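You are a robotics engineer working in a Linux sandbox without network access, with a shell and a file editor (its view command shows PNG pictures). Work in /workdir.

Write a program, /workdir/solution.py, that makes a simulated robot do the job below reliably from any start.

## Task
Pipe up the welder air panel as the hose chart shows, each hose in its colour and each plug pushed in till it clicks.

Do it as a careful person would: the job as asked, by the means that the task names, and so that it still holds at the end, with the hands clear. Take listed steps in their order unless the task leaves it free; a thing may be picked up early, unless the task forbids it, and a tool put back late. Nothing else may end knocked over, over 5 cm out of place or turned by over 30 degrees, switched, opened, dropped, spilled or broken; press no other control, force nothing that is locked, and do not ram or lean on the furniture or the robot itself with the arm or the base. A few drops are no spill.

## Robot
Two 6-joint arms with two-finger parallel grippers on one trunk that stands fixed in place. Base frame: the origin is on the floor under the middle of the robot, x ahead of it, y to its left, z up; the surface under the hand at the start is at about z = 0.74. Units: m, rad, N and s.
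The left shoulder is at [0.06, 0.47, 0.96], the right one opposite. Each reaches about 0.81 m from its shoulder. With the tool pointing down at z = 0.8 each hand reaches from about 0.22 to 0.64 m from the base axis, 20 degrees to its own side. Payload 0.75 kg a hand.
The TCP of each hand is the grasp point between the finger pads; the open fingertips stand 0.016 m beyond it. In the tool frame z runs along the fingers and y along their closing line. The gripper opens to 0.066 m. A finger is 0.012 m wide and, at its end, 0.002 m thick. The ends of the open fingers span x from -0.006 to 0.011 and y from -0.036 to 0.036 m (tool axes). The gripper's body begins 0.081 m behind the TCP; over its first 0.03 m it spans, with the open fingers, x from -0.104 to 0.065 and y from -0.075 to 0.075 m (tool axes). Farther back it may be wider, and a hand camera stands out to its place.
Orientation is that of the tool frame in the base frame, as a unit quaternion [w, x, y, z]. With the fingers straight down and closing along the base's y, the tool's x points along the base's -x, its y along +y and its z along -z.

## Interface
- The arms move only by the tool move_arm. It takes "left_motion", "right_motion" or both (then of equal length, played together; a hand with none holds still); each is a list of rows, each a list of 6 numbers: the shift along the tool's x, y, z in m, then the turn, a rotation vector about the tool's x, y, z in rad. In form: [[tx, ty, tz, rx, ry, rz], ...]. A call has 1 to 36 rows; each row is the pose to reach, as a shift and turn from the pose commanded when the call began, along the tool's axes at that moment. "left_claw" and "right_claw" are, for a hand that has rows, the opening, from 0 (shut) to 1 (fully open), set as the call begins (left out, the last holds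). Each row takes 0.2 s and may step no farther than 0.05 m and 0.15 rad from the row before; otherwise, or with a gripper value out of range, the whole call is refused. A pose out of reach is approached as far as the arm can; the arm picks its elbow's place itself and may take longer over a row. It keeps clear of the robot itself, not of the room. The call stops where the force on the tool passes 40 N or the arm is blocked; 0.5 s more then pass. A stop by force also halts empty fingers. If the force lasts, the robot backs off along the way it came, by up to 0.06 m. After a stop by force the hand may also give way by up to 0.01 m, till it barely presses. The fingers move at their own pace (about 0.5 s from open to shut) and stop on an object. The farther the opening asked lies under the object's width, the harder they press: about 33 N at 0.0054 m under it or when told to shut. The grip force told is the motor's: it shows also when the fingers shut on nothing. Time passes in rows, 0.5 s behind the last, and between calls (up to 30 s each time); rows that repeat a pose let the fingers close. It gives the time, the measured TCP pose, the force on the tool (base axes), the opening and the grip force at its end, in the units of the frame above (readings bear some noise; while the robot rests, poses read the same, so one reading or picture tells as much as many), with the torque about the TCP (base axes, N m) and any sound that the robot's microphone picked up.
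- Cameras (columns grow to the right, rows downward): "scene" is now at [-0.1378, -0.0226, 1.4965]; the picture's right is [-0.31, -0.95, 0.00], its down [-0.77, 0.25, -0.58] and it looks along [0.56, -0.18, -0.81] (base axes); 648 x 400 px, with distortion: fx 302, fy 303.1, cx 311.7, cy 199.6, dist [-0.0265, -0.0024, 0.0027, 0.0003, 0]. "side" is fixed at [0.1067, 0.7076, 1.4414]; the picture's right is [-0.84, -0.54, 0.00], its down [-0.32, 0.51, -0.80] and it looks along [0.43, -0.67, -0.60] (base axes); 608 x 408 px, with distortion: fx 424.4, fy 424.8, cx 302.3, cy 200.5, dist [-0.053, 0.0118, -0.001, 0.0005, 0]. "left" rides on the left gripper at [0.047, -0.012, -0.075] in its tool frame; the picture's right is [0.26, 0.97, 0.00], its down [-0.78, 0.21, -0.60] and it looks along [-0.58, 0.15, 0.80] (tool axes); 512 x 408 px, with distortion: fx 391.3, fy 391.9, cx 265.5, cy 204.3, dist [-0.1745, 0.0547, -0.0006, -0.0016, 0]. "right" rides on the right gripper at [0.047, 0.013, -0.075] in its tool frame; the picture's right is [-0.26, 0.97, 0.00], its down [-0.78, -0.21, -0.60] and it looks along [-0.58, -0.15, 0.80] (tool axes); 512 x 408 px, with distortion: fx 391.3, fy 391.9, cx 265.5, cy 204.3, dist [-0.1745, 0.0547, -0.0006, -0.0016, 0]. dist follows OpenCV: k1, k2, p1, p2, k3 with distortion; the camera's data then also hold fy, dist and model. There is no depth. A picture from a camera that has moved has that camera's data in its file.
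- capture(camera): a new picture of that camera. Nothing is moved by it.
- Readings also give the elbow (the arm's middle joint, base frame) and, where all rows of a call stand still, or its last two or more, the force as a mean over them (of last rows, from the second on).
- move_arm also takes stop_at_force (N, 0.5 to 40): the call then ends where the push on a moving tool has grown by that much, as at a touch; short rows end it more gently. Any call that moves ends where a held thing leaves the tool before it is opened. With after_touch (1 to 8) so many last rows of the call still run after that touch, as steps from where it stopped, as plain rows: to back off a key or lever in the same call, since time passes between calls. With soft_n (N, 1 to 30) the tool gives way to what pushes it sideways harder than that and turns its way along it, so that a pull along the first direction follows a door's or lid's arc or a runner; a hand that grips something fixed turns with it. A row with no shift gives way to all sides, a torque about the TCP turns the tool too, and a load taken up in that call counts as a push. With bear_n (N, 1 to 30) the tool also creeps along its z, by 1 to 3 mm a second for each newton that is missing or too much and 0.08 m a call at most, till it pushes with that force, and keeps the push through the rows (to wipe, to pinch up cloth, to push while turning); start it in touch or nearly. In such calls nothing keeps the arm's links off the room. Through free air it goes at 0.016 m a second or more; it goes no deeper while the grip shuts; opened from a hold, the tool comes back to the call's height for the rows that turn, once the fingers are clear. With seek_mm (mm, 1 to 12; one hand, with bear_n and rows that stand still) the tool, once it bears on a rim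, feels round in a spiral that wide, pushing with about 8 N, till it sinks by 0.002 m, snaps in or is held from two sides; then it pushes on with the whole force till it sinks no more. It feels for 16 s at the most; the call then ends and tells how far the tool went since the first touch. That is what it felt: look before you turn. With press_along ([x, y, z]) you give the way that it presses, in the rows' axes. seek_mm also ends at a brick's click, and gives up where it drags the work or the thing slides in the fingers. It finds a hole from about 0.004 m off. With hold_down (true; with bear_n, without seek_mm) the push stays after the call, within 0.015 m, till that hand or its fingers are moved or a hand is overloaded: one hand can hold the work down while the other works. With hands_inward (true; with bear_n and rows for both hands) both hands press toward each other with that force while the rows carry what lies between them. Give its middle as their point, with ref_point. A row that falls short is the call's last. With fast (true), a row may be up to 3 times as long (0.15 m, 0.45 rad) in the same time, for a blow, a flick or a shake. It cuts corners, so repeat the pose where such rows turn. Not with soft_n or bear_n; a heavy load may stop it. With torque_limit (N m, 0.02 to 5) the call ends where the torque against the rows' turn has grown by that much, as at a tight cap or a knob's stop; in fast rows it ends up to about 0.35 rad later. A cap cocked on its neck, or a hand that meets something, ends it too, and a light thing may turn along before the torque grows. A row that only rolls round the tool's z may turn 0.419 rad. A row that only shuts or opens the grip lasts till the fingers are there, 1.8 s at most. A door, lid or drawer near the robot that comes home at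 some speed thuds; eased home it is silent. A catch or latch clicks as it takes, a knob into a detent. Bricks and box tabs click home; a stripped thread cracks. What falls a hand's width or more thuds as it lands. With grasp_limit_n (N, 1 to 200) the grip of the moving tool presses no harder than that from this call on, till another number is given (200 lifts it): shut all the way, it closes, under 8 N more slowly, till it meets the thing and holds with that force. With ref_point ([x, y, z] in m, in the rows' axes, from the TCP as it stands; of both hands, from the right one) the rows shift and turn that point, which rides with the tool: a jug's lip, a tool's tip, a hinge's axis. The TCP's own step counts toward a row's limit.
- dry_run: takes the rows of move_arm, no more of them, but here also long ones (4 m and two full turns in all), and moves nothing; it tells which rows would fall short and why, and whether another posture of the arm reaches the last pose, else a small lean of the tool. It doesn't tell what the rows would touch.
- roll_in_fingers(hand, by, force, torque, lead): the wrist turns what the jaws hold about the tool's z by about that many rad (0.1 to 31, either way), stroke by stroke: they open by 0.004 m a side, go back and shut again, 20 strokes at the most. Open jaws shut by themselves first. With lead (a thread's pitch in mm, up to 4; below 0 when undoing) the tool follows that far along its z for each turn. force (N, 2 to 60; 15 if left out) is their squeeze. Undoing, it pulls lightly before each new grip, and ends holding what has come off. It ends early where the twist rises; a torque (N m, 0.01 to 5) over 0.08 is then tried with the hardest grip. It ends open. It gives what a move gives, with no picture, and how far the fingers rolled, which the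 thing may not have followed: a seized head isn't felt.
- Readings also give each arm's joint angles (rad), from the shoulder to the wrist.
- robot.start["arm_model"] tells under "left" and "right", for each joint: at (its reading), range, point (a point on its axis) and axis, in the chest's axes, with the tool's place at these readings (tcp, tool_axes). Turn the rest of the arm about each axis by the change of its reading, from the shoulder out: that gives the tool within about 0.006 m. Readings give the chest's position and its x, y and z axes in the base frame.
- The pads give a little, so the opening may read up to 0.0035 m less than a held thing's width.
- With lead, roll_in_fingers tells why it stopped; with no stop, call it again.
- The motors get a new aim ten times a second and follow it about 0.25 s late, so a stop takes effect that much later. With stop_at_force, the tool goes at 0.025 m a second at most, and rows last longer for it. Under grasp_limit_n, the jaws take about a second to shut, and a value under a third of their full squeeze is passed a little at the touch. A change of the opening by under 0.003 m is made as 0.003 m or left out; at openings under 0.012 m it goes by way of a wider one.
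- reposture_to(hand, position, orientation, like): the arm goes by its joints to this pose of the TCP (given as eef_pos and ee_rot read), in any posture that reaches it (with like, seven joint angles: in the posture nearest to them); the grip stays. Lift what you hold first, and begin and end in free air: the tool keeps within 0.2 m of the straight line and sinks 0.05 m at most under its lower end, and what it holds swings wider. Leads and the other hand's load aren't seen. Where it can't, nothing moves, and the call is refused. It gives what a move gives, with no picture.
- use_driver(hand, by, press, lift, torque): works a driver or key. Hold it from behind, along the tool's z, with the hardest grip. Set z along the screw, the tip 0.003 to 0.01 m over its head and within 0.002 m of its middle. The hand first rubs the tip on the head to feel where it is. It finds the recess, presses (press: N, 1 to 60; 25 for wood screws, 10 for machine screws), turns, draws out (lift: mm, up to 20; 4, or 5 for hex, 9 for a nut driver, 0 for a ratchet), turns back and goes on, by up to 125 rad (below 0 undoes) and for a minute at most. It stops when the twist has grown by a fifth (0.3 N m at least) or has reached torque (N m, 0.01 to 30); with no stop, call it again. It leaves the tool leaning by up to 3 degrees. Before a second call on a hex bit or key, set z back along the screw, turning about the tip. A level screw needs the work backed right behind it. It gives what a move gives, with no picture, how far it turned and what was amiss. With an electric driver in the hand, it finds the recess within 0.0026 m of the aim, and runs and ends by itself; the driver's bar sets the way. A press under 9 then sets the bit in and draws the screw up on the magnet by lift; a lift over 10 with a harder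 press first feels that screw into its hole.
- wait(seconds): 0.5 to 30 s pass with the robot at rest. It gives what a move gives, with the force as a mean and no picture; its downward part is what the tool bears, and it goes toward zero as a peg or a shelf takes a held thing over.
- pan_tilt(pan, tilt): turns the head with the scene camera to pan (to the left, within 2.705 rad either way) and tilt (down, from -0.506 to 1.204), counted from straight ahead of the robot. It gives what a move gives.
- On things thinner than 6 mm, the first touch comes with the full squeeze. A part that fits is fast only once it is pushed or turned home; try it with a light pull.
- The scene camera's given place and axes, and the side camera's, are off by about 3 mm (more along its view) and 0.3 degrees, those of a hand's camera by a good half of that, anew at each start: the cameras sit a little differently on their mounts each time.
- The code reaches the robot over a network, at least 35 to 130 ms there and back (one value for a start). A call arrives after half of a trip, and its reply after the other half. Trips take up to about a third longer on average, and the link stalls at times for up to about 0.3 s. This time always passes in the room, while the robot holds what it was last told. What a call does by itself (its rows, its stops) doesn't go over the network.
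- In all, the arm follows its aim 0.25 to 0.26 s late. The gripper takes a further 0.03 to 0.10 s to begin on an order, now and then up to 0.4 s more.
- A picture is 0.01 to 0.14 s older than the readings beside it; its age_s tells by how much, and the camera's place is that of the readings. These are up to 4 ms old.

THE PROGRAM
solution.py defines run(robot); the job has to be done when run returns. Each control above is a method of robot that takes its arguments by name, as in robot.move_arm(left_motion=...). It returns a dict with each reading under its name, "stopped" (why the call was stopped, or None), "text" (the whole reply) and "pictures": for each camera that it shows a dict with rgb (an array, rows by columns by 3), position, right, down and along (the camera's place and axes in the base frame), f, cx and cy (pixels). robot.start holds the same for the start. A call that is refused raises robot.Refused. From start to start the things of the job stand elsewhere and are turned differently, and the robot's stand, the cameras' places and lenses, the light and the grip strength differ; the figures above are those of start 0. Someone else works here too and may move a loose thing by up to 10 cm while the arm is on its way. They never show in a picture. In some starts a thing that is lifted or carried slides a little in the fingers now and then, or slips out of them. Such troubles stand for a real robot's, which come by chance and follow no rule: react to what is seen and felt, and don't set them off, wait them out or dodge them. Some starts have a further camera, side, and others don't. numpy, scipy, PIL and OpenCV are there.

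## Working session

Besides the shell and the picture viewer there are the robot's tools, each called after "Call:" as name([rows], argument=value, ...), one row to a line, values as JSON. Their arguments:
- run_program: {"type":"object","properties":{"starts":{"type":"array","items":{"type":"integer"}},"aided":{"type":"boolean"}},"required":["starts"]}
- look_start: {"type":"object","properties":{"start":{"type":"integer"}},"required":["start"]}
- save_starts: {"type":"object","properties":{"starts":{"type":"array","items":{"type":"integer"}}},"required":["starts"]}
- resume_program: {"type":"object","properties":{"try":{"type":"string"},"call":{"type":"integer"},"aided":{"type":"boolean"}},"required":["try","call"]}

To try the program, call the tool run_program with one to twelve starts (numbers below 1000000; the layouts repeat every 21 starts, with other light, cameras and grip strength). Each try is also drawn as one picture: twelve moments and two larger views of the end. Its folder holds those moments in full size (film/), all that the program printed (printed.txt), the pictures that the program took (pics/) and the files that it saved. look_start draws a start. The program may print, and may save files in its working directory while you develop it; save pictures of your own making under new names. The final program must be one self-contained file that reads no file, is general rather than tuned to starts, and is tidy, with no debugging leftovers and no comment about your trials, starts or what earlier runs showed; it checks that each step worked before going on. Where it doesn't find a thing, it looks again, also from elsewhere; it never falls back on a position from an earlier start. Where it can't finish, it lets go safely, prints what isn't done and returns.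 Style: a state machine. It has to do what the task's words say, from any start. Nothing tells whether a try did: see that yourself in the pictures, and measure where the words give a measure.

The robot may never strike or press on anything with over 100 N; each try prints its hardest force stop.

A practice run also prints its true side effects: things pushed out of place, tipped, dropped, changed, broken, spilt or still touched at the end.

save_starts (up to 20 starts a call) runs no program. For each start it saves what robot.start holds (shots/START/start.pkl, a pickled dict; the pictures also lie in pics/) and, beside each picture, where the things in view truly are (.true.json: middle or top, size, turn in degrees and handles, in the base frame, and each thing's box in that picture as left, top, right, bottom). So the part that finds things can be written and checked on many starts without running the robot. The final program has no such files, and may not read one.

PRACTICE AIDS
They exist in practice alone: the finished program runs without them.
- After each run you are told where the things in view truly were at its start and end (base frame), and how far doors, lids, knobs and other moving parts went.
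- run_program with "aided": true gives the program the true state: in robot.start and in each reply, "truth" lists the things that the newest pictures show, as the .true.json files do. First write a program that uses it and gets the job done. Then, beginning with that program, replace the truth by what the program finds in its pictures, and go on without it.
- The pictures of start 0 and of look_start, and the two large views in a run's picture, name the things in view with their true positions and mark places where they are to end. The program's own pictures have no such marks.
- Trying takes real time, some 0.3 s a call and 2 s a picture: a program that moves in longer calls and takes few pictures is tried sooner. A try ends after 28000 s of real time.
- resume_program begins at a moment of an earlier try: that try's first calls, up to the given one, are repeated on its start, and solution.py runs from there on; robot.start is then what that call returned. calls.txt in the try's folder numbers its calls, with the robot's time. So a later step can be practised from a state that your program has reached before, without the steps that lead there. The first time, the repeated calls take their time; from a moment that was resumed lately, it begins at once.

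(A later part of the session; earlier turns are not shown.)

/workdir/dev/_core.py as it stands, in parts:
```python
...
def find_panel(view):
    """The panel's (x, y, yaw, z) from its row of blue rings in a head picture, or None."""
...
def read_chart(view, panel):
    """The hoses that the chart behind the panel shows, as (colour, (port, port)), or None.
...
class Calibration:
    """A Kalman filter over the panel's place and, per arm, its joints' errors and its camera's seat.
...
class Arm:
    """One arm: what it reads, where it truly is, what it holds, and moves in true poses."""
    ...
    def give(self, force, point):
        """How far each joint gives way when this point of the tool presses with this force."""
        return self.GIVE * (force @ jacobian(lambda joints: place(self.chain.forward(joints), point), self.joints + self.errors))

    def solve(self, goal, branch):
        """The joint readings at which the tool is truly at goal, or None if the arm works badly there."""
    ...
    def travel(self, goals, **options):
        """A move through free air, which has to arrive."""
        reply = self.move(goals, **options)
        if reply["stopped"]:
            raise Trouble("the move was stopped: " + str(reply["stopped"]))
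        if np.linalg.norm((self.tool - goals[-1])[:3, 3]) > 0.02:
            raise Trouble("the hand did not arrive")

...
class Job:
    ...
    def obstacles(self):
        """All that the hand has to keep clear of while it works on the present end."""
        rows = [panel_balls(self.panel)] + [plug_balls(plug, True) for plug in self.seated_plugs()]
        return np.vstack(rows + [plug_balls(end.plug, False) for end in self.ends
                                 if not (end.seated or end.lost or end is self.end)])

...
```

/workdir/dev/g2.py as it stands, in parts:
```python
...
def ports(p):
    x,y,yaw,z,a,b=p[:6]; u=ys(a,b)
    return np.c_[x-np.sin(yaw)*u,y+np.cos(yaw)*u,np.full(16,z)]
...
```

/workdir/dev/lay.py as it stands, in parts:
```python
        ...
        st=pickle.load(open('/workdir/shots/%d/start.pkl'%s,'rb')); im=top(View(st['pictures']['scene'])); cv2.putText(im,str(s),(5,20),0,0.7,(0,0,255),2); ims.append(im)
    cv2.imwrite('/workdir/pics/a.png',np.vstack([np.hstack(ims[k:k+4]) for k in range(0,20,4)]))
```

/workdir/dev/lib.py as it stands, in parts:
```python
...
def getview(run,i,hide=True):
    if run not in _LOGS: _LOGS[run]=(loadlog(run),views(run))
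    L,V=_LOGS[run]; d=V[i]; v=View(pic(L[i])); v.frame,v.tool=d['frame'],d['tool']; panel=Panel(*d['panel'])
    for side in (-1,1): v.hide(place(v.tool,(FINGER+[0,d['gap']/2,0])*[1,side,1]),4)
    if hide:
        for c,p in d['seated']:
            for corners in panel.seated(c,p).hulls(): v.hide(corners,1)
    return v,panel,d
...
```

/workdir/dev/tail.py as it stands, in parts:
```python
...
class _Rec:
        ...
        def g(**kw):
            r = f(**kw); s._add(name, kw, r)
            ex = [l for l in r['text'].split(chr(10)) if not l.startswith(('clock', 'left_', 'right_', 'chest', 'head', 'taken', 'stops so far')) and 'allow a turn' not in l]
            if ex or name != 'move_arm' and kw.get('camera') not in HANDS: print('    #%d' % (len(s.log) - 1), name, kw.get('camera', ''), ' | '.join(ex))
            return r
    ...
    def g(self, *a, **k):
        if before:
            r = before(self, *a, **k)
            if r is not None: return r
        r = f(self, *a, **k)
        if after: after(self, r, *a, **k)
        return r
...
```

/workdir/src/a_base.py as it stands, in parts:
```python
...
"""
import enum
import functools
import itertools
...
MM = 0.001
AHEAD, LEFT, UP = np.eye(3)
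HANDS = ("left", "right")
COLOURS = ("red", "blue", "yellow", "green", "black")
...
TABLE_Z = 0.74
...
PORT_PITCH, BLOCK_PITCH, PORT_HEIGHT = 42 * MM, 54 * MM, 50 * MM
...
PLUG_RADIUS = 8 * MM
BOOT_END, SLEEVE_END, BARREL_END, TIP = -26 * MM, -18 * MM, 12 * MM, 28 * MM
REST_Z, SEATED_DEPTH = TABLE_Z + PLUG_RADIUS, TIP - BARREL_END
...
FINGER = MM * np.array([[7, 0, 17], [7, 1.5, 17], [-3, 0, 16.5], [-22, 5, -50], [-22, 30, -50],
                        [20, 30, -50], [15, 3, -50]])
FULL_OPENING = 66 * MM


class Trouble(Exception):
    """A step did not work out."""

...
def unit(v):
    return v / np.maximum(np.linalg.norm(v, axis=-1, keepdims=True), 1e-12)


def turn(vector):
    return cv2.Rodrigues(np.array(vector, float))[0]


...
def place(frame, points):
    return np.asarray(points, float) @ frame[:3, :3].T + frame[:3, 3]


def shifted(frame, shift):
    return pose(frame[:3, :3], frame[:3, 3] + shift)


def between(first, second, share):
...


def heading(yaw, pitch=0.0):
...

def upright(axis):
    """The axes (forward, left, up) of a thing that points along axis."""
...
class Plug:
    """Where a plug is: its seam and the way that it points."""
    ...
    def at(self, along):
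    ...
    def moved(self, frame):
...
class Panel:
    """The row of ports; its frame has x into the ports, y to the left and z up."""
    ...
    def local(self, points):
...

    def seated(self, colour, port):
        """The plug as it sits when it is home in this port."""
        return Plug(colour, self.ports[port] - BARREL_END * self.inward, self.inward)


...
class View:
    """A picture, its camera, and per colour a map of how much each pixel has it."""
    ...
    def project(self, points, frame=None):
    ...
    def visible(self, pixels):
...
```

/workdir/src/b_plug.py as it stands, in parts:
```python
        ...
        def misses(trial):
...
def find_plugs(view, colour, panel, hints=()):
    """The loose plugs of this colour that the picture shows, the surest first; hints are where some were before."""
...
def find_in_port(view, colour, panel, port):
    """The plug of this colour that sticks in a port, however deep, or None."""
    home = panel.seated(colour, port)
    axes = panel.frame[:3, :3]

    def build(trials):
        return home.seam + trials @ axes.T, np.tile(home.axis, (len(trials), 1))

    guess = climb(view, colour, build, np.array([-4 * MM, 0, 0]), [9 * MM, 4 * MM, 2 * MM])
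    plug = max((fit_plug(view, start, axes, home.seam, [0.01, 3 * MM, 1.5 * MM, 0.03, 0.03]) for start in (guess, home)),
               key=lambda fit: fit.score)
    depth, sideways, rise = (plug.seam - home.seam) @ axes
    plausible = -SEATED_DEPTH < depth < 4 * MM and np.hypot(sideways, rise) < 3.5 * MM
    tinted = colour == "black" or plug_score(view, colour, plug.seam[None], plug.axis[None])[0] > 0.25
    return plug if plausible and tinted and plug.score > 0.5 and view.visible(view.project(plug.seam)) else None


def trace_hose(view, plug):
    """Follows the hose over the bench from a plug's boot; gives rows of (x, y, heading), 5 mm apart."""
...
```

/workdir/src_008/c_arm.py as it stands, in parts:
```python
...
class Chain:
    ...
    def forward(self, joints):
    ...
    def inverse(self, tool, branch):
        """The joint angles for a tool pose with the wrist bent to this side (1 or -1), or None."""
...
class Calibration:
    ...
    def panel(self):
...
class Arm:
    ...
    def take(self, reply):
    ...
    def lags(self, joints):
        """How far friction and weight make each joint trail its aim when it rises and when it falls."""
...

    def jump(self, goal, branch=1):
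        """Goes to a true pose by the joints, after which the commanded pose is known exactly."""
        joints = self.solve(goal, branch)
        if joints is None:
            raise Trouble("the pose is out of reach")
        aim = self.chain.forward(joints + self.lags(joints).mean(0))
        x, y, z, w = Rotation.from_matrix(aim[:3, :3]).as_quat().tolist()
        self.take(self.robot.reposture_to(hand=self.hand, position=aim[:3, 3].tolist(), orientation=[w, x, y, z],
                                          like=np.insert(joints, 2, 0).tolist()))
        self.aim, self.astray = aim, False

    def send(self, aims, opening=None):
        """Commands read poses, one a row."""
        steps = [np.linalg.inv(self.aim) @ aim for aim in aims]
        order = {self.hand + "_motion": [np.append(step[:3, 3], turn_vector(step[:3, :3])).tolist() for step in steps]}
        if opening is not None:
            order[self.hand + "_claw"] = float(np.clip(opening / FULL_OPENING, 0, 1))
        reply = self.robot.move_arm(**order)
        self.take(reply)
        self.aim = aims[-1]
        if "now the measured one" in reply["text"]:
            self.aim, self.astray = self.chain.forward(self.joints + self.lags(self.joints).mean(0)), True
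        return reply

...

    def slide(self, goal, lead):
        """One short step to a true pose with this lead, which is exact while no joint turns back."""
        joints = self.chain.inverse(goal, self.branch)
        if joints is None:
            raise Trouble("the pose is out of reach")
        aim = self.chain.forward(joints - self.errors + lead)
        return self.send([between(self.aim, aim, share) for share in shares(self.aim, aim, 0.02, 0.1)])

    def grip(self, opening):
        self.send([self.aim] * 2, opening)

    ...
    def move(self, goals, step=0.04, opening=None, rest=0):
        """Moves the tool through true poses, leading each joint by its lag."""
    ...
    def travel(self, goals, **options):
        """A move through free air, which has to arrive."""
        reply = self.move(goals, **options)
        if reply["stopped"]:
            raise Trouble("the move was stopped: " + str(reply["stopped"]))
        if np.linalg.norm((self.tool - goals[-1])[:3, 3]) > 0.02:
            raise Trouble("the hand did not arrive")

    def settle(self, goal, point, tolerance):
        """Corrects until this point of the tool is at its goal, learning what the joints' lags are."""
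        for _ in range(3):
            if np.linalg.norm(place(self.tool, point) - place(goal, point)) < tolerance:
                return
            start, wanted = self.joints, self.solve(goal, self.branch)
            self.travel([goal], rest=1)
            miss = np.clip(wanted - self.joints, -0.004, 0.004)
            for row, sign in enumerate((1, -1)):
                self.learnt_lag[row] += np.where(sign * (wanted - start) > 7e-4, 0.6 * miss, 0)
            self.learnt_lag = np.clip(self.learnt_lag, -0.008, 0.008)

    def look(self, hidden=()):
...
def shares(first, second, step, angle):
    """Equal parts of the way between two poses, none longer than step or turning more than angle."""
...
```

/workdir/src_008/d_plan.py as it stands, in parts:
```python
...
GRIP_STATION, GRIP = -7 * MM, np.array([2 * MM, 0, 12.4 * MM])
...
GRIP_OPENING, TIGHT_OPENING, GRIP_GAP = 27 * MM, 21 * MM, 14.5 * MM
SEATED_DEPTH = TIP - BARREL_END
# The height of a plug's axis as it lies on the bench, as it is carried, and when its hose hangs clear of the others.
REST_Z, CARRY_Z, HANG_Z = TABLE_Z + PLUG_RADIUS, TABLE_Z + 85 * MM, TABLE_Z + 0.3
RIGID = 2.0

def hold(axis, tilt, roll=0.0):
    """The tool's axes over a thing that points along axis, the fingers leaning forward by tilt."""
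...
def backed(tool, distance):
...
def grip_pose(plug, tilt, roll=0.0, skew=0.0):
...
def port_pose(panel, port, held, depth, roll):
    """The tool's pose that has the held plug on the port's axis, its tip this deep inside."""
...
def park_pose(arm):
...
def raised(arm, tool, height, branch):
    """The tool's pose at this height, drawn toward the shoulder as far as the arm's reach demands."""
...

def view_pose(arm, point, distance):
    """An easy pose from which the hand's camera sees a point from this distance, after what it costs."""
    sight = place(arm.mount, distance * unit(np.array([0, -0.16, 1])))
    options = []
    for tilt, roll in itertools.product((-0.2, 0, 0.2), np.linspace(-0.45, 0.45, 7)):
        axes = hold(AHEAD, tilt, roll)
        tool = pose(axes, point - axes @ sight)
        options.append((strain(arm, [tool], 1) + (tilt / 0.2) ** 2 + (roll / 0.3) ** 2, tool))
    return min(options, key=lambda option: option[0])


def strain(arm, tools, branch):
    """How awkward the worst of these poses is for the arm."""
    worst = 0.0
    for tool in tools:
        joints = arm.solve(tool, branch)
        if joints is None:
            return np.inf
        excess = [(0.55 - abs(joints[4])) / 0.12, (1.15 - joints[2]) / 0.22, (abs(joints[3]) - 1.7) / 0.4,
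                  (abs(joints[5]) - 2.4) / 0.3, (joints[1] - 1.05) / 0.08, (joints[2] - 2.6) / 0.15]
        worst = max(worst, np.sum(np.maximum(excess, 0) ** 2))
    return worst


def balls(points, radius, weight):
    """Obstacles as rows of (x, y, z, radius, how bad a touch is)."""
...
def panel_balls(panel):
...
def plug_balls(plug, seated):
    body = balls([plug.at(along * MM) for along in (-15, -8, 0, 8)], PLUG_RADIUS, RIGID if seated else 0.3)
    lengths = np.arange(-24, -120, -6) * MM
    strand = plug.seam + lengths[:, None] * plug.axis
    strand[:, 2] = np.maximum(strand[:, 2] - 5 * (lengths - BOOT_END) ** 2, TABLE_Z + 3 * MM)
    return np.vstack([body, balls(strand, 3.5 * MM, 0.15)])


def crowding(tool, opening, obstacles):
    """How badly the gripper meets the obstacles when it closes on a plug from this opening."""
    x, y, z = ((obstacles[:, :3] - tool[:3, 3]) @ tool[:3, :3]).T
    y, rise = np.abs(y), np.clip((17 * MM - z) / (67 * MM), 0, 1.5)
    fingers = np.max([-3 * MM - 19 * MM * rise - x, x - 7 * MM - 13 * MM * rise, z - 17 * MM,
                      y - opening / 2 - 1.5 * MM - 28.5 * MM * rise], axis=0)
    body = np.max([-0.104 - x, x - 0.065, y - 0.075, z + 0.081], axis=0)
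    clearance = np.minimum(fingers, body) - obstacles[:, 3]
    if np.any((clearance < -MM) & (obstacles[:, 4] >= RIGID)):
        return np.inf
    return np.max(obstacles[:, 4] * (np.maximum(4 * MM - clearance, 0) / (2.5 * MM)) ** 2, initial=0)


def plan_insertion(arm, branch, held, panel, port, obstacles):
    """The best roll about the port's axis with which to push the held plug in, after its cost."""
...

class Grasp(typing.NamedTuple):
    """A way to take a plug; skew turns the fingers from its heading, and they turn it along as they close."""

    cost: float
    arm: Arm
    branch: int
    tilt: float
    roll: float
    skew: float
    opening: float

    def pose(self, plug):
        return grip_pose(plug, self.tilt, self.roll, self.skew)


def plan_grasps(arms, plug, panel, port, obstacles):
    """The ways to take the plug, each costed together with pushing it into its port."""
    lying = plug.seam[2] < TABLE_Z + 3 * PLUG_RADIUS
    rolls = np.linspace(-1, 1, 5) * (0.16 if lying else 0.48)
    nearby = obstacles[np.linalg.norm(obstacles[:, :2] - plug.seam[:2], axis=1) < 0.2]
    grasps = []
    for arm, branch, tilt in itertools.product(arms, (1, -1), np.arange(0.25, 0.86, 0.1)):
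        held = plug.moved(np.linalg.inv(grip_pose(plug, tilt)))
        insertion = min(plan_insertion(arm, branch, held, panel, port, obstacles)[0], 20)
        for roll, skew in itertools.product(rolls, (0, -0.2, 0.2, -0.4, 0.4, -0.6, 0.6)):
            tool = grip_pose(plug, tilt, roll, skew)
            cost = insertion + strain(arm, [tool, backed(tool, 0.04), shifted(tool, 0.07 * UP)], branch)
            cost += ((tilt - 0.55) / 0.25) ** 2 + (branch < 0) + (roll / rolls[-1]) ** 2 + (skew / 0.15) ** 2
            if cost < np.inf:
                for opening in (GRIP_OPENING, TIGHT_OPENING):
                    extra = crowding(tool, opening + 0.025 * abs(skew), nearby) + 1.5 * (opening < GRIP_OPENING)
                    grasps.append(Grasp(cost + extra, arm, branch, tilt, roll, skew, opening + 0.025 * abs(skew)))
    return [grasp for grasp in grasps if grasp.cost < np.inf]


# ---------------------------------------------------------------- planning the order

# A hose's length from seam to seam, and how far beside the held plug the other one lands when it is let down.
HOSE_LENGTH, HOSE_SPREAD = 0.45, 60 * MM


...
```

```bash
cd /workdir; python - <<'P'
s=open('src/c_arm.py').read()
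old=s[s.index("    def jump(self"):s.index("    def send(self")]
new='''    def resting(self, joints):
        """The pose to command so that the arm comes to rest at these joint readings."""
        return self.chain.forward(joints + self.lags(joints).mean(0))

    def jump(self, joints):
        """Goes to a posture by the joints, after which the commanded pose is known exactly."""
        if joints is None:
            raise Trouble("the pose is out of reach")
        aim = self.resting(joints)
        x, y, z, w = Rotation.from_matrix(aim[:3, :3]).as_quat().tolist()
        self.take(self.robot.reposture_to(hand=self.hand, position=aim[:3, 3].tolist(), orientation=[w, x, y, z],
                                          like=np.insert(joints, 2, 0).tolist()))
        self.aim, self.astray = aim, False

'''
s=s.replace(old,new)
s=s.replace("self.aim, self.astray = self.chain.forward(self.joints + self.lags(self.joints).mean(0)), True","self.aim, self.astray = self.resting(self.joints), True")
old=s[s.index("    def slide(self"):s.index("    def grip(self")]
new='''    def slide(self, goal, lead, pulse=False):
        """One short step to a true pose with this lead, which is exact while no joint turns back.

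        A pulse stays there for a moment only and takes the step back.
        """
        joints = self.chain.inverse(goal, self.branch)
        if joints is None:
            raise Trouble("the pose is out of reach")
        aim = self.chain.forward(joints - self.errors + lead)
        aims = [between(self.aim, aim, share) for share in shares(self.aim, aim, 0.04, 0.12)]
        return self.send(aims + [aim, aim] + aims[::-1] + [self.aim] if pulse else aims)

'''
s=s.replace(old,new)
s=s.replace('''> 0.02:
            raise Trouble("the hand did not arrive")''','''> 0.02:
            self.astray = True
            raise Trouble("the hand did not arrive")''')
old=s[s.index("    def settle(self"):s.index("            start, wanted = self.joints")]
new='''    def settle(self, goal, point, tolerance):
        """Corrects until this point of the tool is at its goal, learning what the joints' lags are.

        Where the fingers stand on something, they only ease off.
        """
        for _ in range(3):
            if self.force[2] > 14:
                self.move([shifted(goal, ((self.tool - goal)[2, 3] + 0.3 * MM) * UP)], rest=1)
                return
            if np.linalg.norm(place(self.tool, point) - place(goal, point)) < tolerance:
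                return
'''
s=s.replace(old,new)
s=s.replace('''            miss = np.clip(wanted - self.joints, -0.004, 0.004)
''','''            miss = np.clip(wanted - self.joints, -0.004, 0.004) * (self.force[2] < 9)
''')
open('src/c_arm.py','w').write(s)

s=open('src/d_plan.py').read()
s=s.replace('''SEATED_DEPTH = TIP - BARREL_END
# The height of a plug's axis as it lies on the bench, as it is carried, and when its hose hangs clear of the others.
REST_Z, CARRY_Z, HANG_Z = TABLE_Z + PLUG_RADIUS, TABLE_Z + 85 * MM, TABLE_Z + 0.3
''','''# The height of a plug's axis as it is carried over the others.
CARRY_Z = TABLE_Z + 85 * MM
''')
s=s.replace('''def view_pose(arm, point, distance):''','''def view_pose(arm, point, distance, yaw=0.0):''').replace("        axes = hold(AHEAD, tilt, roll)\n","        axes = hold(heading(yaw), tilt, roll)\n")
s=s.replace("(0.55 - abs(joints[4])) / 0.12","(0.5 - abs(joints[4])) / 0.12")
s=s.replace("RIGID if seated else 0.3)","RIGID if seated else 0.8)").replace("balls(strand, 3.5 * MM, 0.15)","balls(strand, 3.5 * MM, 0.25)")
s=s.replace('''    if np.any((clearance < -MM) & (obstacles[:, 4] >= RIGID)):
        return np.inf
    return np.max(obstacles[:, 4] * (np.maximum(4 * MM - clearance, 0) / (2.5 * MM)) ** 2, initial=0)''','''    if np.any((clearance < 0.5 * MM) & (obstacles[:, 4] >= RIGID)):
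        return np.inf
    return np.max(obstacles[:, 4] * (np.clip(4 * MM - clearance, 0, 9 * MM) / (2.5 * MM)) ** 2, initial=0)''')
old=s[s.index("class Grasp("):]
new='''class Grasp(typing.NamedTuple):
    """A way to take a plug; skew turns the fingers from its heading, and they turn it along as they close.

    With a leash, the fingers take the hose that far behind the sleeve, as if a plug lay there.
    """

    cost: float
    arm: Arm
    branch: int
    tilt: float
    roll: float
    skew: float
    opening: float
    target: Plug
    leash: float = 0.0

    def pose(self):
        """The tool's pose; on the bench, the fingertips go down to just over it."""
        tool, height = grip_pose(self.target, self.tilt, self.roll, self.skew), self.target.at(GRIP_STATION)[2] - REST_Z
        if height > 6 * MM:
            return tool
        tips = [place(tool, (FINGER + [0, self.opening / 2, 0]) * [1, side, 1])[:, 2].min() for side in (-1, 1)]
        return shifted(tool, (TABLE_Z + 1.2 * MM + np.clip(height, -MM, 0) - min(tips)) * UP)

    def costed(self, obstacles):
        """The same, with the cost of the arm's posture and of what is in the way."""
        tool = self.pose()
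        cost = self.cost + crowding(tool, self.opening, obstacles)
        if cost < np.inf:
            cost += strain(self.arm, [tool, backed(tool, 0.04), shifted(tool, 0.07 * UP)], self.branch)
        return self._replace(cost=cost)


def plan_grasps(arms, plug, panel, port, obstacles):
    """The ways to take the plug, each costed together with pushing it into its port."""
    lying = plug.seam[2] < TABLE_Z + 3 * PLUG_RADIUS
    rolls = np.linspace(-1, 1, 5) * (0.12 if lying else 0.48)
    skews = (0,) if panel.depth(plug, port) > 0 else (0, -0.2, 0.2, -0.4, 0.4, -0.6, 0.6)
    nearby = obstacles[np.linalg.norm(obstacles[:, :2] - plug.seam[:2], axis=1) < 0.2]
    grasps = []
    for arm, branch, tilt in itertools.product(arms, (1, -1), np.arange(0.25, 0.86, 0.1)):
        held = plug.moved(np.linalg.inv(grip_pose(plug, tilt)))
        cost = min(plan_insertion(arm, branch, held, panel, port, obstacles)[0], 16)
        cost += ((tilt - 0.58) / 0.17) ** 2 + (branch < 0)
        for roll, skew, opening in itertools.product(rolls, skews, (GRIP_OPENING, TIGHT_OPENING)):
            extra = (roll / rolls[-1]) ** 2 + (skew / 0.17) ** 2 + 1.5 * (opening < GRIP_OPENING)
            grasps.append(Grasp(cost + extra, arm, branch, tilt, roll, skew, opening + 0.025 * abs(skew), plug).costed(nearby))
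    return grasps


def plan_drags(arms, plug, strand, obstacles):
    """The ways to take the hose behind a plug, so as to drag the plug to a better place."""
    nearby = obstacles[np.linalg.norm(obstacles[:, :2] - plug.seam[:2], axis=1) < 0.28]
    grasps = []
    for index, (x, y, yaw) in list(enumerate(strand))[1::2]:
        target = Plug(plug.colour, (x, y, REST_Z - 0.7 * MM) - GRIP_STATION * heading(yaw), heading(yaw))
        leash = GRIP_STATION - BOOT_END + 5 * MM * (index + 1)
        for arm, tilt, skew in itertools.product(arms, (0.1, 0.35, 0.6), (0, -0.4, 0.4)):
            cost = (leash / 0.05) ** 2 + (tilt / 0.45) ** 2 + (skew / 0.3) ** 2
            grasps.append(Grasp(cost, arm, 1, tilt, 0.0, skew, GRIP_OPENING, target, leash).costed(nearby))
    return grasps


# ---------------------------------------------------------------- planning the order

# A hose's length from seam to seam, and how near to the carried plug and how far from it the other one comes to lie.
HOSE_LENGTH, LEAST_SPREAD, MOST_SPREAD = 0.45, 25 * MM, 120 * MM


class End:
    """One end of a hose: the port that it is meant for, and what is known of its plug.

    It is fresh while nothing was moved since it was seen, and tried once it has been pushed into its port.
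    """

    def __init__(self, colour, port, panel):
        self.colour, self.port, self.partner, self.strand = colour, port, None, []
        self.plug = Plug(colour, np.append(panel.ports[port, :2] - 0.12 * panel.inward[:2], REST_Z), panel.inward)
        self.seated = self.fresh = self.tried = False
        self.lost, self.setbacks = True, 0

    def __str__(self):
        return f"{self.colour} plug for port {self.port + 1}"

    @property
    def waiting(self):
        return not self.seated and self.setbacks <= PATIENCE


def course(first, second):
    """Points of the bench over which the hose with these two plugs runs."""
    leg = (HOSE_LENGTH - np.linalg.norm(first.seam - second.seam)) / 2
    corners = [first.at(TIP), first.at(-leg), second.at(-leg), second.at(TIP)]
    return np.vstack([np.linspace(start, stop, 40) for start, stop in zip(corners, corners[1:])])[:, :2]


def cover(plug, points):
    """From 0 to 1, how much a hose along these points is in the way of the plug."""
    body = np.linspace(plug.at(BOOT_END), plug.at(TIP), 12)[:, :2]
    return np.clip((0.04 - cdist(body, points).min()) / 0.034, 0, 1) ** 2


def stretch(arms, plug, panel, port):
    """How awkward it is for the better arm to bring the plug to the port."""
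    return min([12] + [strain(arm, [grip_pose(each, tilt) for each in (plug, panel.seated(plug.colour, port))], branch)
                       for arm in arms for tilt in (0.35, 0.55, 0.75) for branch in (1, -1)])


class Route:
    """A way to begin a hose: which end goes into which port, and how far past that port it is drawn first.

    The other plug slides up to the panel in its own lane, unless the hose draws or pushes it out of that.
    """

    def __init__(self, end, port, overshoot, panel, arms):
        self.end, self.port, self.other_port = end, port, end.port + end.partner.port - port
        other = end.partner.plug
        side = np.sign((other.seam - end.plug.seam) @ upright(end.plug.axis)[:, 1])
        apart = side * (other.seam - panel.ports[port]) @ panel.left
        spread = np.clip(apart, LEAST_SPREAD, MOST_SPREAD - overshoot)
        seam = panel.ports[port] + side * spread * panel.left - 0.03 * panel.inward
        self.detour = -side * overshoot * panel.left
        self.landing = Plug(end.colour, np.append(seam[:2], REST_Z), turn(UP * side * 6 * (spread - 0.045)) @ panel.inward)
        self.sweep = np.linspace(other.seam, seam, 20)[:, :2]
        crossed = side * (port - self.other_port) < 0
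        self.cost = (stretch(arms, end.plug, panel, port) + stretch(arms, self.landing, panel, self.other_port)
                     + 3 * crossed + overshoot / 0.05 + ((spread - 0.05) / 0.05) ** 2 + (min(apart - spread, 0) / 0.02) ** 2
                     + 3 * end.setbacks + 2 * end.lost)

    def hindrance(self, points, piped):
        """What it adds to the cost that another hose runs along these points."""
        tangled = cdist(course(self.end.plug, self.end.partner.plug), points).min() < 5 * MM
        swept = cdist(self.sweep, points).min() < 10 * MM
        return 6 * cover(self.end.plug, points) + (10 if piped else 3) * cover(self.landing, points) + tangled + 1.5 * swept


def plan_order(ends, panel, arms):
    """The route that begins the cheapest order in which to pipe up the hoses that are not yet begun."""
    hoses = [(end, end.partner) for end in ends if end.port < end.partner.port]
    courses = [[course(*[panel.seated(end.colour, end.port) if piped or end.seated else end.plug for end in hose])
                for piped in (False, True)] for hose in hoses]
    tables = {}
    for index, hose in enumerate(hoses):
        routes = [Route(end, each.port, overshoot * MM, panel, arms) for end in hose for each in hose
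                  for overshoot in (0, 25, 50, 75) if end.waiting and not end.partner.seated]
        if routes:
            tables[index] = routes, np.array([[[route.hindrance(courses[other][piped], piped) * (other != index)
                                                for piped in (0, 1)] for other in range(len(hoses))] for route in routes])

    @functools.cache
    def best(waiting):
        options = [] if waiting else [(0, None)]
        for index in waiting:
            routes, table = tables[index]
            costs = sum(table[:, other, int(other not in waiting)] for other in range(len(hoses)))
            costs = costs + [route.cost for route in routes]
            options.append((costs.min() + 0.97 * best(waiting - {index})[0], routes[costs.argmin()]))
        return min(options, key=lambda option: option[0])

    return best(frozenset(tables))[1]

'''
s=s.replace(old,new); open('src/d_plan.py','w').write(s)

s=open('src/a_base.py').read()
s=s.replace('''    def seated(self, colour, port):''','''    def depth(self, plug, port):
        """How deep the plug's tip is in this port; below 0 if it is anywhere else."""
        depth, *beside = self.local(plug.at(TIP)) - self.local(self.ports[port])
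        return depth if np.hypot(*beside) < 5 * MM else -np.inf

    def seated(self, colour, port):''')
s=s.replace('''FULL_OPENING = 66 * MM
''','''FULL_OPENING = 66 * MM

# How many setbacks it takes until a plug is given up.
PATIENCE = 12
''')
open('src/a_base.py','w').write(s)
P
cat dev/o1.py
```

```text
from lib import *
import _core
for s in range(0,20,2):
    st=pickle.load(open('/workdir/shots/%d/start.pkl'%s,'rb')); arms=[Arm(Fake(st),h) for h in HANDS]
    P=Panel(*find_panel(View(st['pictures']['scene']))); ends=[]
    rng=np.random.default_rng(s)
    for (c,ports),y in zip([('red',(1,2)),('blue',(0,3)),('yellow',(4,7)),('green',(8,10)),('black',(5,6)),('red',(12,15)),('yellow',(9,11)),('blue',(13,14))],np.arange(0.37,-0.4,-0.106)):
        a,b=(End(c,p,P) for p in ports); a.partner,b.partner=b,a; ends+=[a,b]; ax=heading(rng.normal()*0.15); m=np.array([rng.uniform(0.37,0.5),P.middle[1]+y+rng.normal()*0.01,REST_Z])
        for e,sg in ((a,1),(b,-1)): e.plug=Plug(c,m+sg*0.024*upright(ax)[:,1],ax); e.lost=False
    out=[]; t=time.time()
    for k in range(8):
        r=plan_order(ends,P,arms); e=r.end; cr=r.port!=e.port
        out.append('%s%d%s(%d;%.0f)'%(e.colour[:3],r.port,'x' if cr else '',P.local(r.landing.seam)[1]*1000,r.cost)); e.port,e.partner.port=r.port,r.other_port; e.seated=e.partner.seated=True
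    print(s,'%.3f'%P.middle[1],' '.join(out),'%.1fs'%(time.time()-t))
t=time.time(); g=plan_grasps(arms,ends[4].plug,P,4,panel_balls(P)); print(len(g),min(g,key=lambda g:g.cost),time.time()-t)
```

```bash
cd /workdir; cat > src/e_job.py <<'P'
# ---------------------------------------------------------------- the job

class State(enum.Enum):
    READ = enum.auto()
    SURVEY = enum.auto()
    CHOOSE = enum.auto()
    FIND = enum.auto()
    APPROACH = enum.auto()
    GRASP = enum.auto()
    CARRY = enum.auto()
    ALIGN = enum.auto()
    INSERT = enum.auto()
    PUSH = enum.auto()
    RELEASE = enum.auto()
    SET_DOWN = enum.auto()
    RECOVER = enum.auto()
    INSPECT = enum.auto()
    FINISH = enum.auto()
    DONE = enum.auto()


class Job:
    """The state machine: each state is a method that gives the next state."""

    MOST_TROUBLES = 60
    # Where the tip is aimed, as (left, up) from the hole's middle, after so many misses.
    AIMS = MM * np.array([[0, 0], [0, 0], [0, 1.2], [0, -1.2]])
    # The forces of the pushes on a plug's latch.
    PUSHES = (22, 29, 38, 48)
    # Where a plug is sought, as (ahead, left) of where it was thought to be.
    SEARCH = ((0, 0), (-0.03, 0.05), (-0.03, -0.05), (-0.13, 0), (-0.11, 0.14), (-0.11, -0.14),
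              (0.02, 0.16), (0.02, -0.16), (-0.21, 0.08), (-0.21, -0.08))

    def __init__(self, robot):
        self.robot = robot
        self.arms = [Arm(robot, hand) for hand in HANDS]
        self.calibration = self.arm = self.end = self.route = self.plan = self.lead = None
        self.ends, self.roll, self.misses = [], 0.0, 0
        self.chance = np.random.default_rng(0)

    def run(self):
        state, troubles = State.READ, 0
        while state is not State.DONE:
            try:
                state = getattr(self, state.name.lower())()
            except (Trouble, self.robot.Refused) as trouble:
                print(f"{state.name.lower()}, {self.end or 'panel'}: {trouble}")
                troubles += 1
                if state is State.FINISH:
                    state = State.DONE
                elif state is State.READ or troubles > self.MOST_TROUBLES:
                    state = State.FINISH
                else:
                    state = State.CHOOSE if state is State.RECOVER else State.RECOVER

    # ---- what is known

    @property
    def panel(self):
        return self.calibration.panel

    @property
    def carried(self):
        return self.arm.held.moved(self.arm.tool)

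    def seated_plugs(self):
        return [self.panel.seated(end.colour, end.port) for end in self.ends if end.seated]

    def obstacles(self):
        """All that the hand has to keep clear of while it works on the present end."""
        rows = [panel_balls(self.panel)] + [plug_balls(plug, True) for plug in self.seated_plugs()]
        return np.vstack(rows + [plug_balls(end.plug, False) for end in self.ends
                                 if not (end.seated or end.lost or end is self.end)])

    def look(self):
        return self.arm.look(self.seated_plugs())

    def note(self, view, colours=COLOURS):
        """Matches the plugs in a picture to the ends that are not yet seated."""
        panel = self.panel
        for colour in colours:
            ends = []
            for end in (end for end in self.ends if end.colour == colour and not end.seated):
                plug = find_in_port(view, colour, panel, end.port) if end.tried else None
                if plug is None:
                    ends.append(end)
                else:
                    end.see(plug, view)
                    end.seated = panel.depth(plug, end.port) > SEATED_DEPTH - 1.8 * MM
            plugs = find_plugs(view, colour, panel, [end.plug for end in ends if end.fresh]) if ends else []
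            if plugs:
                gains = np.array([[plug.score - 0.45 - np.sum((plug.seam - end.plug.seam) ** 2) / (0.6 if end.lost else 0.06)
                                   for end in ends] for plug in plugs]).clip(0)
                for row, column in zip(*linear_sum_assignment(gains, maximize=True)):
                    if gains[row, column] > 0:
                        ends[column].see(plugs[row], view)

    def tip_error(self):
        """Where the held plug's tip is from its port, as (inward, left, up)."""
        panel = self.panel
        return panel.local(self.carried.at(TIP)) - panel.local(panel.ports[self.end.port])

    def glide(self, depth):
        """Where the tip should be from its port at this depth.

        It comes in on a slope, from above and from the robot's middle, so that no joint has to turn back.
        """
        slope = 0.22 * max(-depth - 3 * MM, 0)
        return np.append(depth, self.AIMS[self.misses] + [-self.arm.side * slope, slope])

    def glide_pose(self, depth):
        tool = port_pose(self.panel, self.end.port, self.arm.held, 0, self.roll)
        return shifted(tool, self.panel.frame[:3, :3] @ self.glide(depth))

    def drawn_back(self):
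        """The tool's pose with the held plug just off the bench and clear of the plugs in the ports."""
        tip = self.carried.at(TIP)
        back = max(self.panel.local(tip)[0] + 0.045, 0)
        return shifted(self.arm.tool, max(REST_Z + 5 * MM - tip[2], 0) * UP - back * self.panel.inward)

    def check_hold(self):
        """Looks at the held plug and its port, and makes sure that the plug still sits well in the fingers."""
        if abs(self.arm.gap - GRIP_GAP) > 2 * MM:
            raise Trouble("the plug has slipped from the fingers")
        self.look()
        held, leniency = self.arm.held, self.end.setbacks / PATIENCE
        along, _, rise = (held.at(GRIP_STATION) - GRIP) @ held.axes()
        pitch = np.arctan2(held.axis[2], -held.axis[0]) - self.plan.tilt
        if held.score < 0.58 - 0.2 * leniency or rise < -3 * MM * (1 + leniency) or abs(along) > 10 * MM or abs(pitch) > 0.3:
            raise Trouble("the plug sits badly in the fingers")

    # ---- moves

    def reach(self, goal, branch=1, opening=None):
        """Takes the empty hand to a pose high over the hoses."""
        if self.arm.branch != branch or self.arm.astray:
            self.arm.jump(self.arm.solve(goal, branch))
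        self.arm.travel([goal], opening=opening)

    def use(self, arm):
        """Makes this the working arm, with the other one out of its way."""
        if self.arm not in (None, arm):
            self.reach(park_pose(self.arm))
        self.arm = arm

    def overlook(self, point, distance, arms, yaw=0.0):
        """Brings the camera of one of these arms over a point; tells whether one gets there."""
        options = [(*view_pose(arm, point, distance, yaw), arm) for arm in arms]
        cost, goal, arm = min(options, key=lambda option: option[0] + 3 * (option[2] is not self.arm))
        if cost < np.inf:
            self.use(arm)
            self.reach(goal, opening=FULL_OPENING)
        return cost < np.inf

    def creep(self, depth):
        """Takes the held plug's tip a short step along its glide, making up for most of its error."""
        error = self.tip_error()
        shift = self.panel.frame[:3, :3] @ (self.glide(depth) - error + 0.25 * (error - self.glide(error[0])))
        if self.arm.slide(shifted(self.arm.tool, shift), self.arm.lead)["stopped"]:
            raise Trouble("the plug was stopped on its way to the port")

    def press(self, origin, depth, force, pulse=False):
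        """Aims the held plug this far along the port's axis from origin, and with this force beyond that."""
        arm, inward = self.arm, self.panel.inward
        reply = arm.slide(shifted(origin, depth * inward), self.lead + arm.give(force * inward, arm.held.at(TIP)), pulse)
        self.end.seated = any(sound in str(reply.get("heard")) for sound in ("snap", "click"))
        if not self.end.seated and self.tip_error()[0] > SEATED_DEPTH + 7 * MM:
            raise Trouble("the plug gives way in the fingers")

    def mouth_pose(self):
        """The tool's pose, as it is turned now, with the held plug's tip in the port's mouth."""
        return shifted(self.arm.tool, self.panel.frame[:3, :3] @ (self.glide(0) - self.tip_error()))

    def let_go(self):
        """Opens the fingers, and draws the hand out along them and up."""
        arm = self.arm
        arm.held = None
        arm.grip(max(GRIP_OPENING - 3 * MM, arm.gap + 4 * MM))
        if arm.astray:
            arm.jump(arm.joints)
        clear = backed(arm.tool, 0.035)
        high = raised(arm, shifted(clear, -0.015 * self.panel.inward), max(0.87, clear[2, 3]), arm.branch)
        arm.travel([clear, high], step=0.025)

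    # ---- states

    def read(self):
        """Finds the panel and reads the chart with the head's camera."""
        for arm in self.arms:
            arm.jump(arm.solve(park_pose(arm), 1))
        for pan, tilt in ((0.0, 0.78), (-0.1, 0.68), (0.1, 0.6), (0.0, 0.86)):
            self.robot.pan_tilt(pan=pan, tilt=tilt)
            view = View(self.robot.capture(camera="scene")["pictures"]["scene"])
            panel = find_panel(view)
            chart = None if panel is None else read_chart(view, Panel(*panel))
            if chart:
                break
        else:
            raise Trouble("the panel or its chart was not found")
        self.calibration = Calibration(panel)
        for arm in self.arms:
            arm.calibration = self.calibration
        for colour, ports in chart:
            first, second = (End(colour, port, self.panel) for port in ports)
            first.partner, second.partner = second, first
            self.ends += [first, second]
        return State.SURVEY

    def survey(self):
        """Looks over the hoses and the ports with both hands."""
        for arm, sideways in itertools.product(self.arms[::-1], (0.36, 0.2, 0.05)):
            if self.overlook(place(self.panel.frame, (-0.12, arm.side * sideways, -PORT_HEIGHT)), 0.3, [arm]):
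                self.note(self.look())
        return State.CHOOSE

    def choose(self):
        """Picks the next end: that of a hose that is begun, else the first of the best order."""
        ends = [end for end in self.ends if end.waiting]
        begun = [end for end in ends if end.partner.seated or self.panel.depth(end.plug, end.port) > 0]
        self.end = self.route = None
        if not ends:
            return State.INSPECT
        if begun:
            self.end = min(begun, key=lambda end: not end.tried)
        else:
            self.route = plan_order(self.ends, self.panel, self.arms)
            self.end = self.route.end
            self.end.port, self.end.partner.port = self.route.port, self.route.other_port
        return State.APPROACH if self.end.fresh else State.FIND

    def find(self):
        """Looks for the plug where it is thought to be, then farther and farther around, until it is seen well."""
        end, spot = self.end, self.end.plug.seam
        for count, shift in enumerate(self.SEARCH):
            yaw = self.chance.uniform(-0.5, 0.5) if count or end.setbacks else 0.0
            point = spot + np.append(shift, 0)
            point -= max(self.panel.local(point)[0] + 0.02, 0) * self.panel.inward
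            end.lost = end.lost or count > 2
            if self.overlook(point, 0.28 if count else 0.24, self.arms, yaw):
                self.note(self.look())
            if end.seated or end.fresh and end.plug.score > 0.68 - 0.08 * count:
                return State.CHOOSE
        raise Trouble("the plug was not found")

    def approach(self):
        """Plans the grasp, brings the hand close and measures the plug from there.

        Where the plug is hard to take, or was missed again and again, its hose is taken instead.
        """
        end, obstacles = self.end, self.obstacles()
        grasps = plan_grasps(self.arms, end.plug, self.panel, end.port, obstacles)
        if self.panel.depth(end.plug, end.port) < 0:
            grasps += plan_drags(self.arms, end.plug, trace_hose(end.view, end.plug), obstacles)
        reluctance = -4 if end.setbacks % 3 == 2 else 13
        costs = [grasp.cost + (grasp.arm is not self.arm) + reluctance * (grasp.leash > 0) for grasp in grasps]
        plan = grasps[np.argmin(costs + min(end.setbacks, 4) * self.chance.random(len(grasps)))]
        if plan.cost == np.inf:
            raise Trouble("the plug cannot be taken where it lies")
        self.use(plan.arm)
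        arm, near = plan.arm, backed(plan.pose(), 0.04)
        high = raised(arm, near, near[2, 3] + 0.05, plan.branch)
        if arm.astray or arm.branch != plan.branch or np.linalg.norm((arm.tool - near)[:2, 3]) > 0.15:
            self.reach(raised(arm, high, high[2, 3] + 0.04, plan.branch), plan.branch)
        arm.travel([high, near] if arm.tool[2, 3] > high[2, 3] else [near], opening=plan.opening + 12 * MM)
        before = end.plug
        self.note(self.look(), [end.colour])
        if end.seated:
            return State.RELEASE
        if np.linalg.norm(end.plug.seam - before.seam) > 8 * MM or end.plug.axis @ before.axis < 0.97:
            raise Trouble("the plug is not where it was")
        self.plan = plan if plan.leash else plan._replace(target=end.plug)
        return State.GRASP

    def grasp(self):
        """Goes down along the fingers and closes them on the plug's sleeve, or on its hose."""
        arm, plan, goal = self.arm, self.plan, self.plan.pose()
        for end in self.ends:
            end.fresh = False
        arm.move([backed(goal, 0.02), backed(goal, 0.004), goal], step=0.016, opening=plan.opening, rest=1)
        if np.linalg.norm((arm.tool - goal)[:3, 3]) > 6 * MM and arm.force[2] > 10 or arm.astray:
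            raise Trouble("something is in the way of the fingers")
        arm.settle(goal, GRIP, 1.8 * MM)
        arm.grip(0)
        if not (2 * MM < arm.gap < 16 * MM if plan.leash else abs(arm.gap - GRIP_GAP) < 0.8 * MM):
            raise Trouble(f"the fingers closed to {arm.gap / MM:.1f} mm")
        held = plan.target.moved(np.linalg.inv(arm.tool))
        axis = unit(held.axis * [1, 0, 1])
        arm.held = Plug(held.colour, held.at(GRIP_STATION) * [1, 0, 1] + (plan.leash - GRIP_STATION) * axis, axis)
        self.roll, self.misses = plan.roll, 0
        if plan.leash:
            return State.SET_DOWN
        depth = self.panel.depth(plan.target, self.end.port)
        if depth > 6 * MM and self.end.setbacks % 2:
            arm.move([shifted(arm.tool, 1.5 * MM * self.panel.inward)])
            return State.INSERT
        return State.ALIGN if depth > 0 else State.CARRY

    def carry(self):
        """Draws the plug clear, lifts it over the hoses and brings it in front of its port."""
        arm, end, panel = self.arm, self.end, self.panel
        cost, self.roll = plan_insertion(arm, arm.branch, arm.held, panel, end.port, self.obstacles())
        if cost > 12 + 3 * end.setbacks:
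            return State.SET_DOWN
        clear, ready = self.drawn_back(), self.glide_pose(-0.028)
        over = shifted(ready, (CARRY_Z - panel.middle[2]) * UP - 0.012 * panel.inward)
        goals = [clear, shifted(clear, (CARRY_Z - place(clear, arm.held.seam)[2]) * UP)]
        if self.route:
            end.partner.plug = self.route.landing
            goals.append(shifted(over, self.route.detour - 0.02 * panel.inward))
        arm.travel(goals + [over, ready], step=0.03)
        self.check_hold()
        return State.ALIGN

    def align(self):
        """Runs the plug's tip up to the hole, steered by a picture that shows both."""
        self.arm.travel([self.glide_pose(-0.032), self.glide_pose(-0.018)], step=0.012)
        for depth in (-13, -9):
            self.creep(depth * MM)
        self.check_hold()
        for depth in (-6, -3.5, -1):
            self.creep(depth * MM)
        return State.INSERT

    def insert(self):
        """Feels the tip into the hole, in short steps and with little force."""
        self.end.tried, self.lead = True, self.arm.lead
        origin, depth, force = self.mouth_pose(), self.tip_error()[0], 0
        while depth < 6.5 * MM and force <= (6 if depth < 3 * MM else 12):
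            self.press(origin, depth + 3 * MM, force)
            before, depth = depth, self.tip_error()[0]
            force += 3 * (depth - before < 2 * MM)
        if depth > 4.5 * MM:
            return State.RELEASE if self.end.seated else State.PUSH
        if self.misses + 1 == len(self.AIMS):
            raise Trouble("the plug did not find its hole")
        self.misses += 1
        self.arm.move([self.arm.tool])
        return State.ALIGN

    def push(self):
        """Pushes the plug home, harder each time, until it clicks; without a click it is looked at afresh."""
        origin = self.mouth_pose()
        for force in self.PUSHES:
            self.press(origin, SEATED_DEPTH - 2 * MM, force, pulse=True)
            if self.end.seated:
                return State.RELEASE
        self.end.plug = self.panel.seated(self.end.colour, self.end.port)
        self.end.setbacks += 1
        return State.RELEASE

    def release(self):
        """Stops pushing and lets go."""
        self.arm.move([self.arm.tool])
        self.let_go()
        return State.CHOOSE

    def set_down(self):
        """Lays the held plug on a free part of the bench before its port, pointing at the panel."""
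        arm, end, panel = self.arm, self.end, self.panel
        end.setbacks += 1
        obstacles, options = self.obstacles(), []
        lift = (30 * MM if self.plan.leash else CARRY_Z - REST_Z) * UP
        for back, sideways in itertools.product((0.06, 0.08, 0.1, 0.13), np.arange(-0.25, 0.251, 0.01)):
            seam = panel.ports[end.port] - back * panel.inward + sideways * panel.left
            plug = Plug(end.colour, np.append(seam[:2], REST_Z), panel.inward)
            axes = upright(plug.axis) @ arm.held.axes().T
            tool = pose(axes, plug.seam + 2 * MM * UP - axes @ arm.held.seam)
            cost = strain(arm, [tool, shifted(tool, lift)], arm.branch) + crowding(tool, 0.035, obstacles)
            cost += (sideways / 0.05) ** 2 + ((back - 0.085) / 0.03) ** 2 + min(end.setbacks, 3) * self.chance.random()
            options.append((cost + np.sum((plug.seam - self.carried.seam) ** 2) / (0.004 if self.plan.leash else 0.04), plug, tool))
        _, end.plug, tool = min(options, key=lambda option: option[0])
        clear = self.drawn_back()
        arm.move([clear, shifted(clear, ((tool - clear)[2, 3] * UP + lift).clip(0)), shifted(tool, lift), tool], step=0.025)
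        self.let_go()
        return State.CHOOSE

    def recover(self):
        """After a setback: lays down what is still held, unless it sticks in its port, and clears the hand."""
        arm, end = self.arm, self.end
        if arm.held is not None:
            end.plug = self.carried
            if arm.gap > 2 * MM and not 4.5 * MM < self.panel.depth(end.plug, end.port) < SEATED_DEPTH + 5 * MM:
                with contextlib.suppress(Trouble, self.robot.Refused):
                    return self.set_down()
        if end is not None:
            end.setbacks += 1
            end.fresh = False
        self.let_go()
        return State.CHOOSE

    def inspect(self):
        """Looks along the ports; where one is empty or its plug is not home, that end is taken up again."""
        for ports in np.split(np.arange(len(self.panel.ports)), 4)[::-self.arm.side * -1]:
            if not self.overlook(self.panel.ports[ports].mean(0) - 0.02 * self.panel.inward, 0.24, self.arms):
                continue
            view = self.arm.look()
            for end in (end for end in self.ends if end.seated and end.port in ports):
                plug = find_in_port(view, end.colour, self.panel, end.port)
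                if end.port in view.rings or plug and self.panel.depth(plug, end.port) < SEATED_DEPTH - 2.6 * MM:
                    end.plug = self.panel.seated(end.colour, end.port)
                    end.seated, end.fresh, end.setbacks = False, False, end.setbacks + 1
        return State.CHOOSE if any(end.waiting for end in self.ends) else State.FINISH

    def finish(self):
        """Tells what is left undone, and parks the hand."""
        for end in self.ends:
            if not end.seated:
                print(f"Not done: the {end} is not plugged in.")
        if not self.ends:
            print("Not done: no hose is plugged in.")
        if self.arm is not None:
            if self.arm.tool[2, 3] < 0.86 or self.arm.held is not None:
                self.let_go()
            self.reach(park_pose(self.arm), opening=FULL_OPENING)
        return State.DONE


def run(robot):
    Job(robot).run()
P
python - <<'P'
s=open('src/e_job.py').read()
s=s.replace("[::-self.arm.side * -1]","[::self.arm.side]")
open('src/e_job.py','w').write(s)
s=open('src/a_base.py').read()
s=s.replace("import enum\n","import contextlib\nimport enum\n"); open('src/a_base.py','w').write(s)
s=open('src/d_plan.py').read()
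s=s.replace("self.colour, self.port, self.partner, self.strand = colour, port, None, []","self.colour, self.port, self.partner, self.view = colour, port, None, None")
s=s.replace('''    @property
    def waiting(self):''','''    def see(self, plug, view):
        self.plug, self.view, self.lost, self.fresh = plug, view, False, True

    @property
    def waiting(self):''')
open('src/d_plan.py','w').write(s)
s=open('src/b_plug.py').read()
s=s.replace('''    home = panel.seated(colour, port)
    axes = panel.frame[:3, :3]
''','''    home, axes = panel.seated(colour, port), panel.frame[:3, :3]
    if port in view.rings or not view.visible(view.project(home.seam)):
        return None
''').replace(" and plug.score > 0.5 and view.visible(view.project(plug.seam)) else None"," and plug.score > 0.5 else None")
open('src/b_plug.py','w').write(s)
s=open('dev/lib.py').read()
s=s.replace("v.frame,v.tool=d['frame'],d['tool'];","v.frame,v.tool,v.rings=d['frame'],d['tool'],[];"); open('dev/lib.py','w').write(s)
s=open('dev/o1.py').read()
s=s.replace("'%s%d%s(%d;%.0f)'%(e.colour[:3],r.port,'x' if cr else '',","'%s%d%s%s(%d;%.0f)'%(e.colour[:3],r.port,'x' if cr else '','o%d'%abs(r.detour[1]*1000) if r.detour.any() else '',").replace("range(0,20,2)","range(0,20,4)").replace("min(g,key=lambda g:g.cost),","min(g,key=lambda g:g.cost)[2:7],")
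open('dev/o1.py','w').write(s)
P
cd dev; python o1.py
```

```text
0 0.003 blu3(291;1) gre10o49(-46;14) yel4(126;0) bla5o74(71;2) yel11xo49(-241;4) blu13o49(-325;2) red2o74(300;3) red15o49(-281;2) 4.9s
4 0.097 red15o49(-281;1) blu3(287;4) gre10(2;8) yel4(116;1) bla5o74(72;2) yel9o24(-158;14) blu13o74(-300;2) red2o74(300;7) 4.9s
8 -0.099 red2o49(324;2) bla5o49(46;5) yel9o49(-132;1) blu13(-375;6) red12x(-122;6) gre10o24(-21;1) yel4(142;12) blu3o49(283;1) 4.8s
12 -0.095 red2o49(324;1) bla5o49(46;8) yel9o49(-132;2) blu13o24(-350;6) blu3(275;0) red12x(-127;6) gre10o24(-21;1) yel4(132;12) 4.4s
16 0.055 yel4(119;0) bla5o74(72;2) yel9o24(-157;1) blu13o49(-325;1) red2o49(325;4) red12x(-137;3) blu3(284;2) gre10o24(-21;14) 4.3s
1960 (1, np.float64(0.6499999999999999), np.float64(0.0), 0, 0.027) 0.5368709564208984
```

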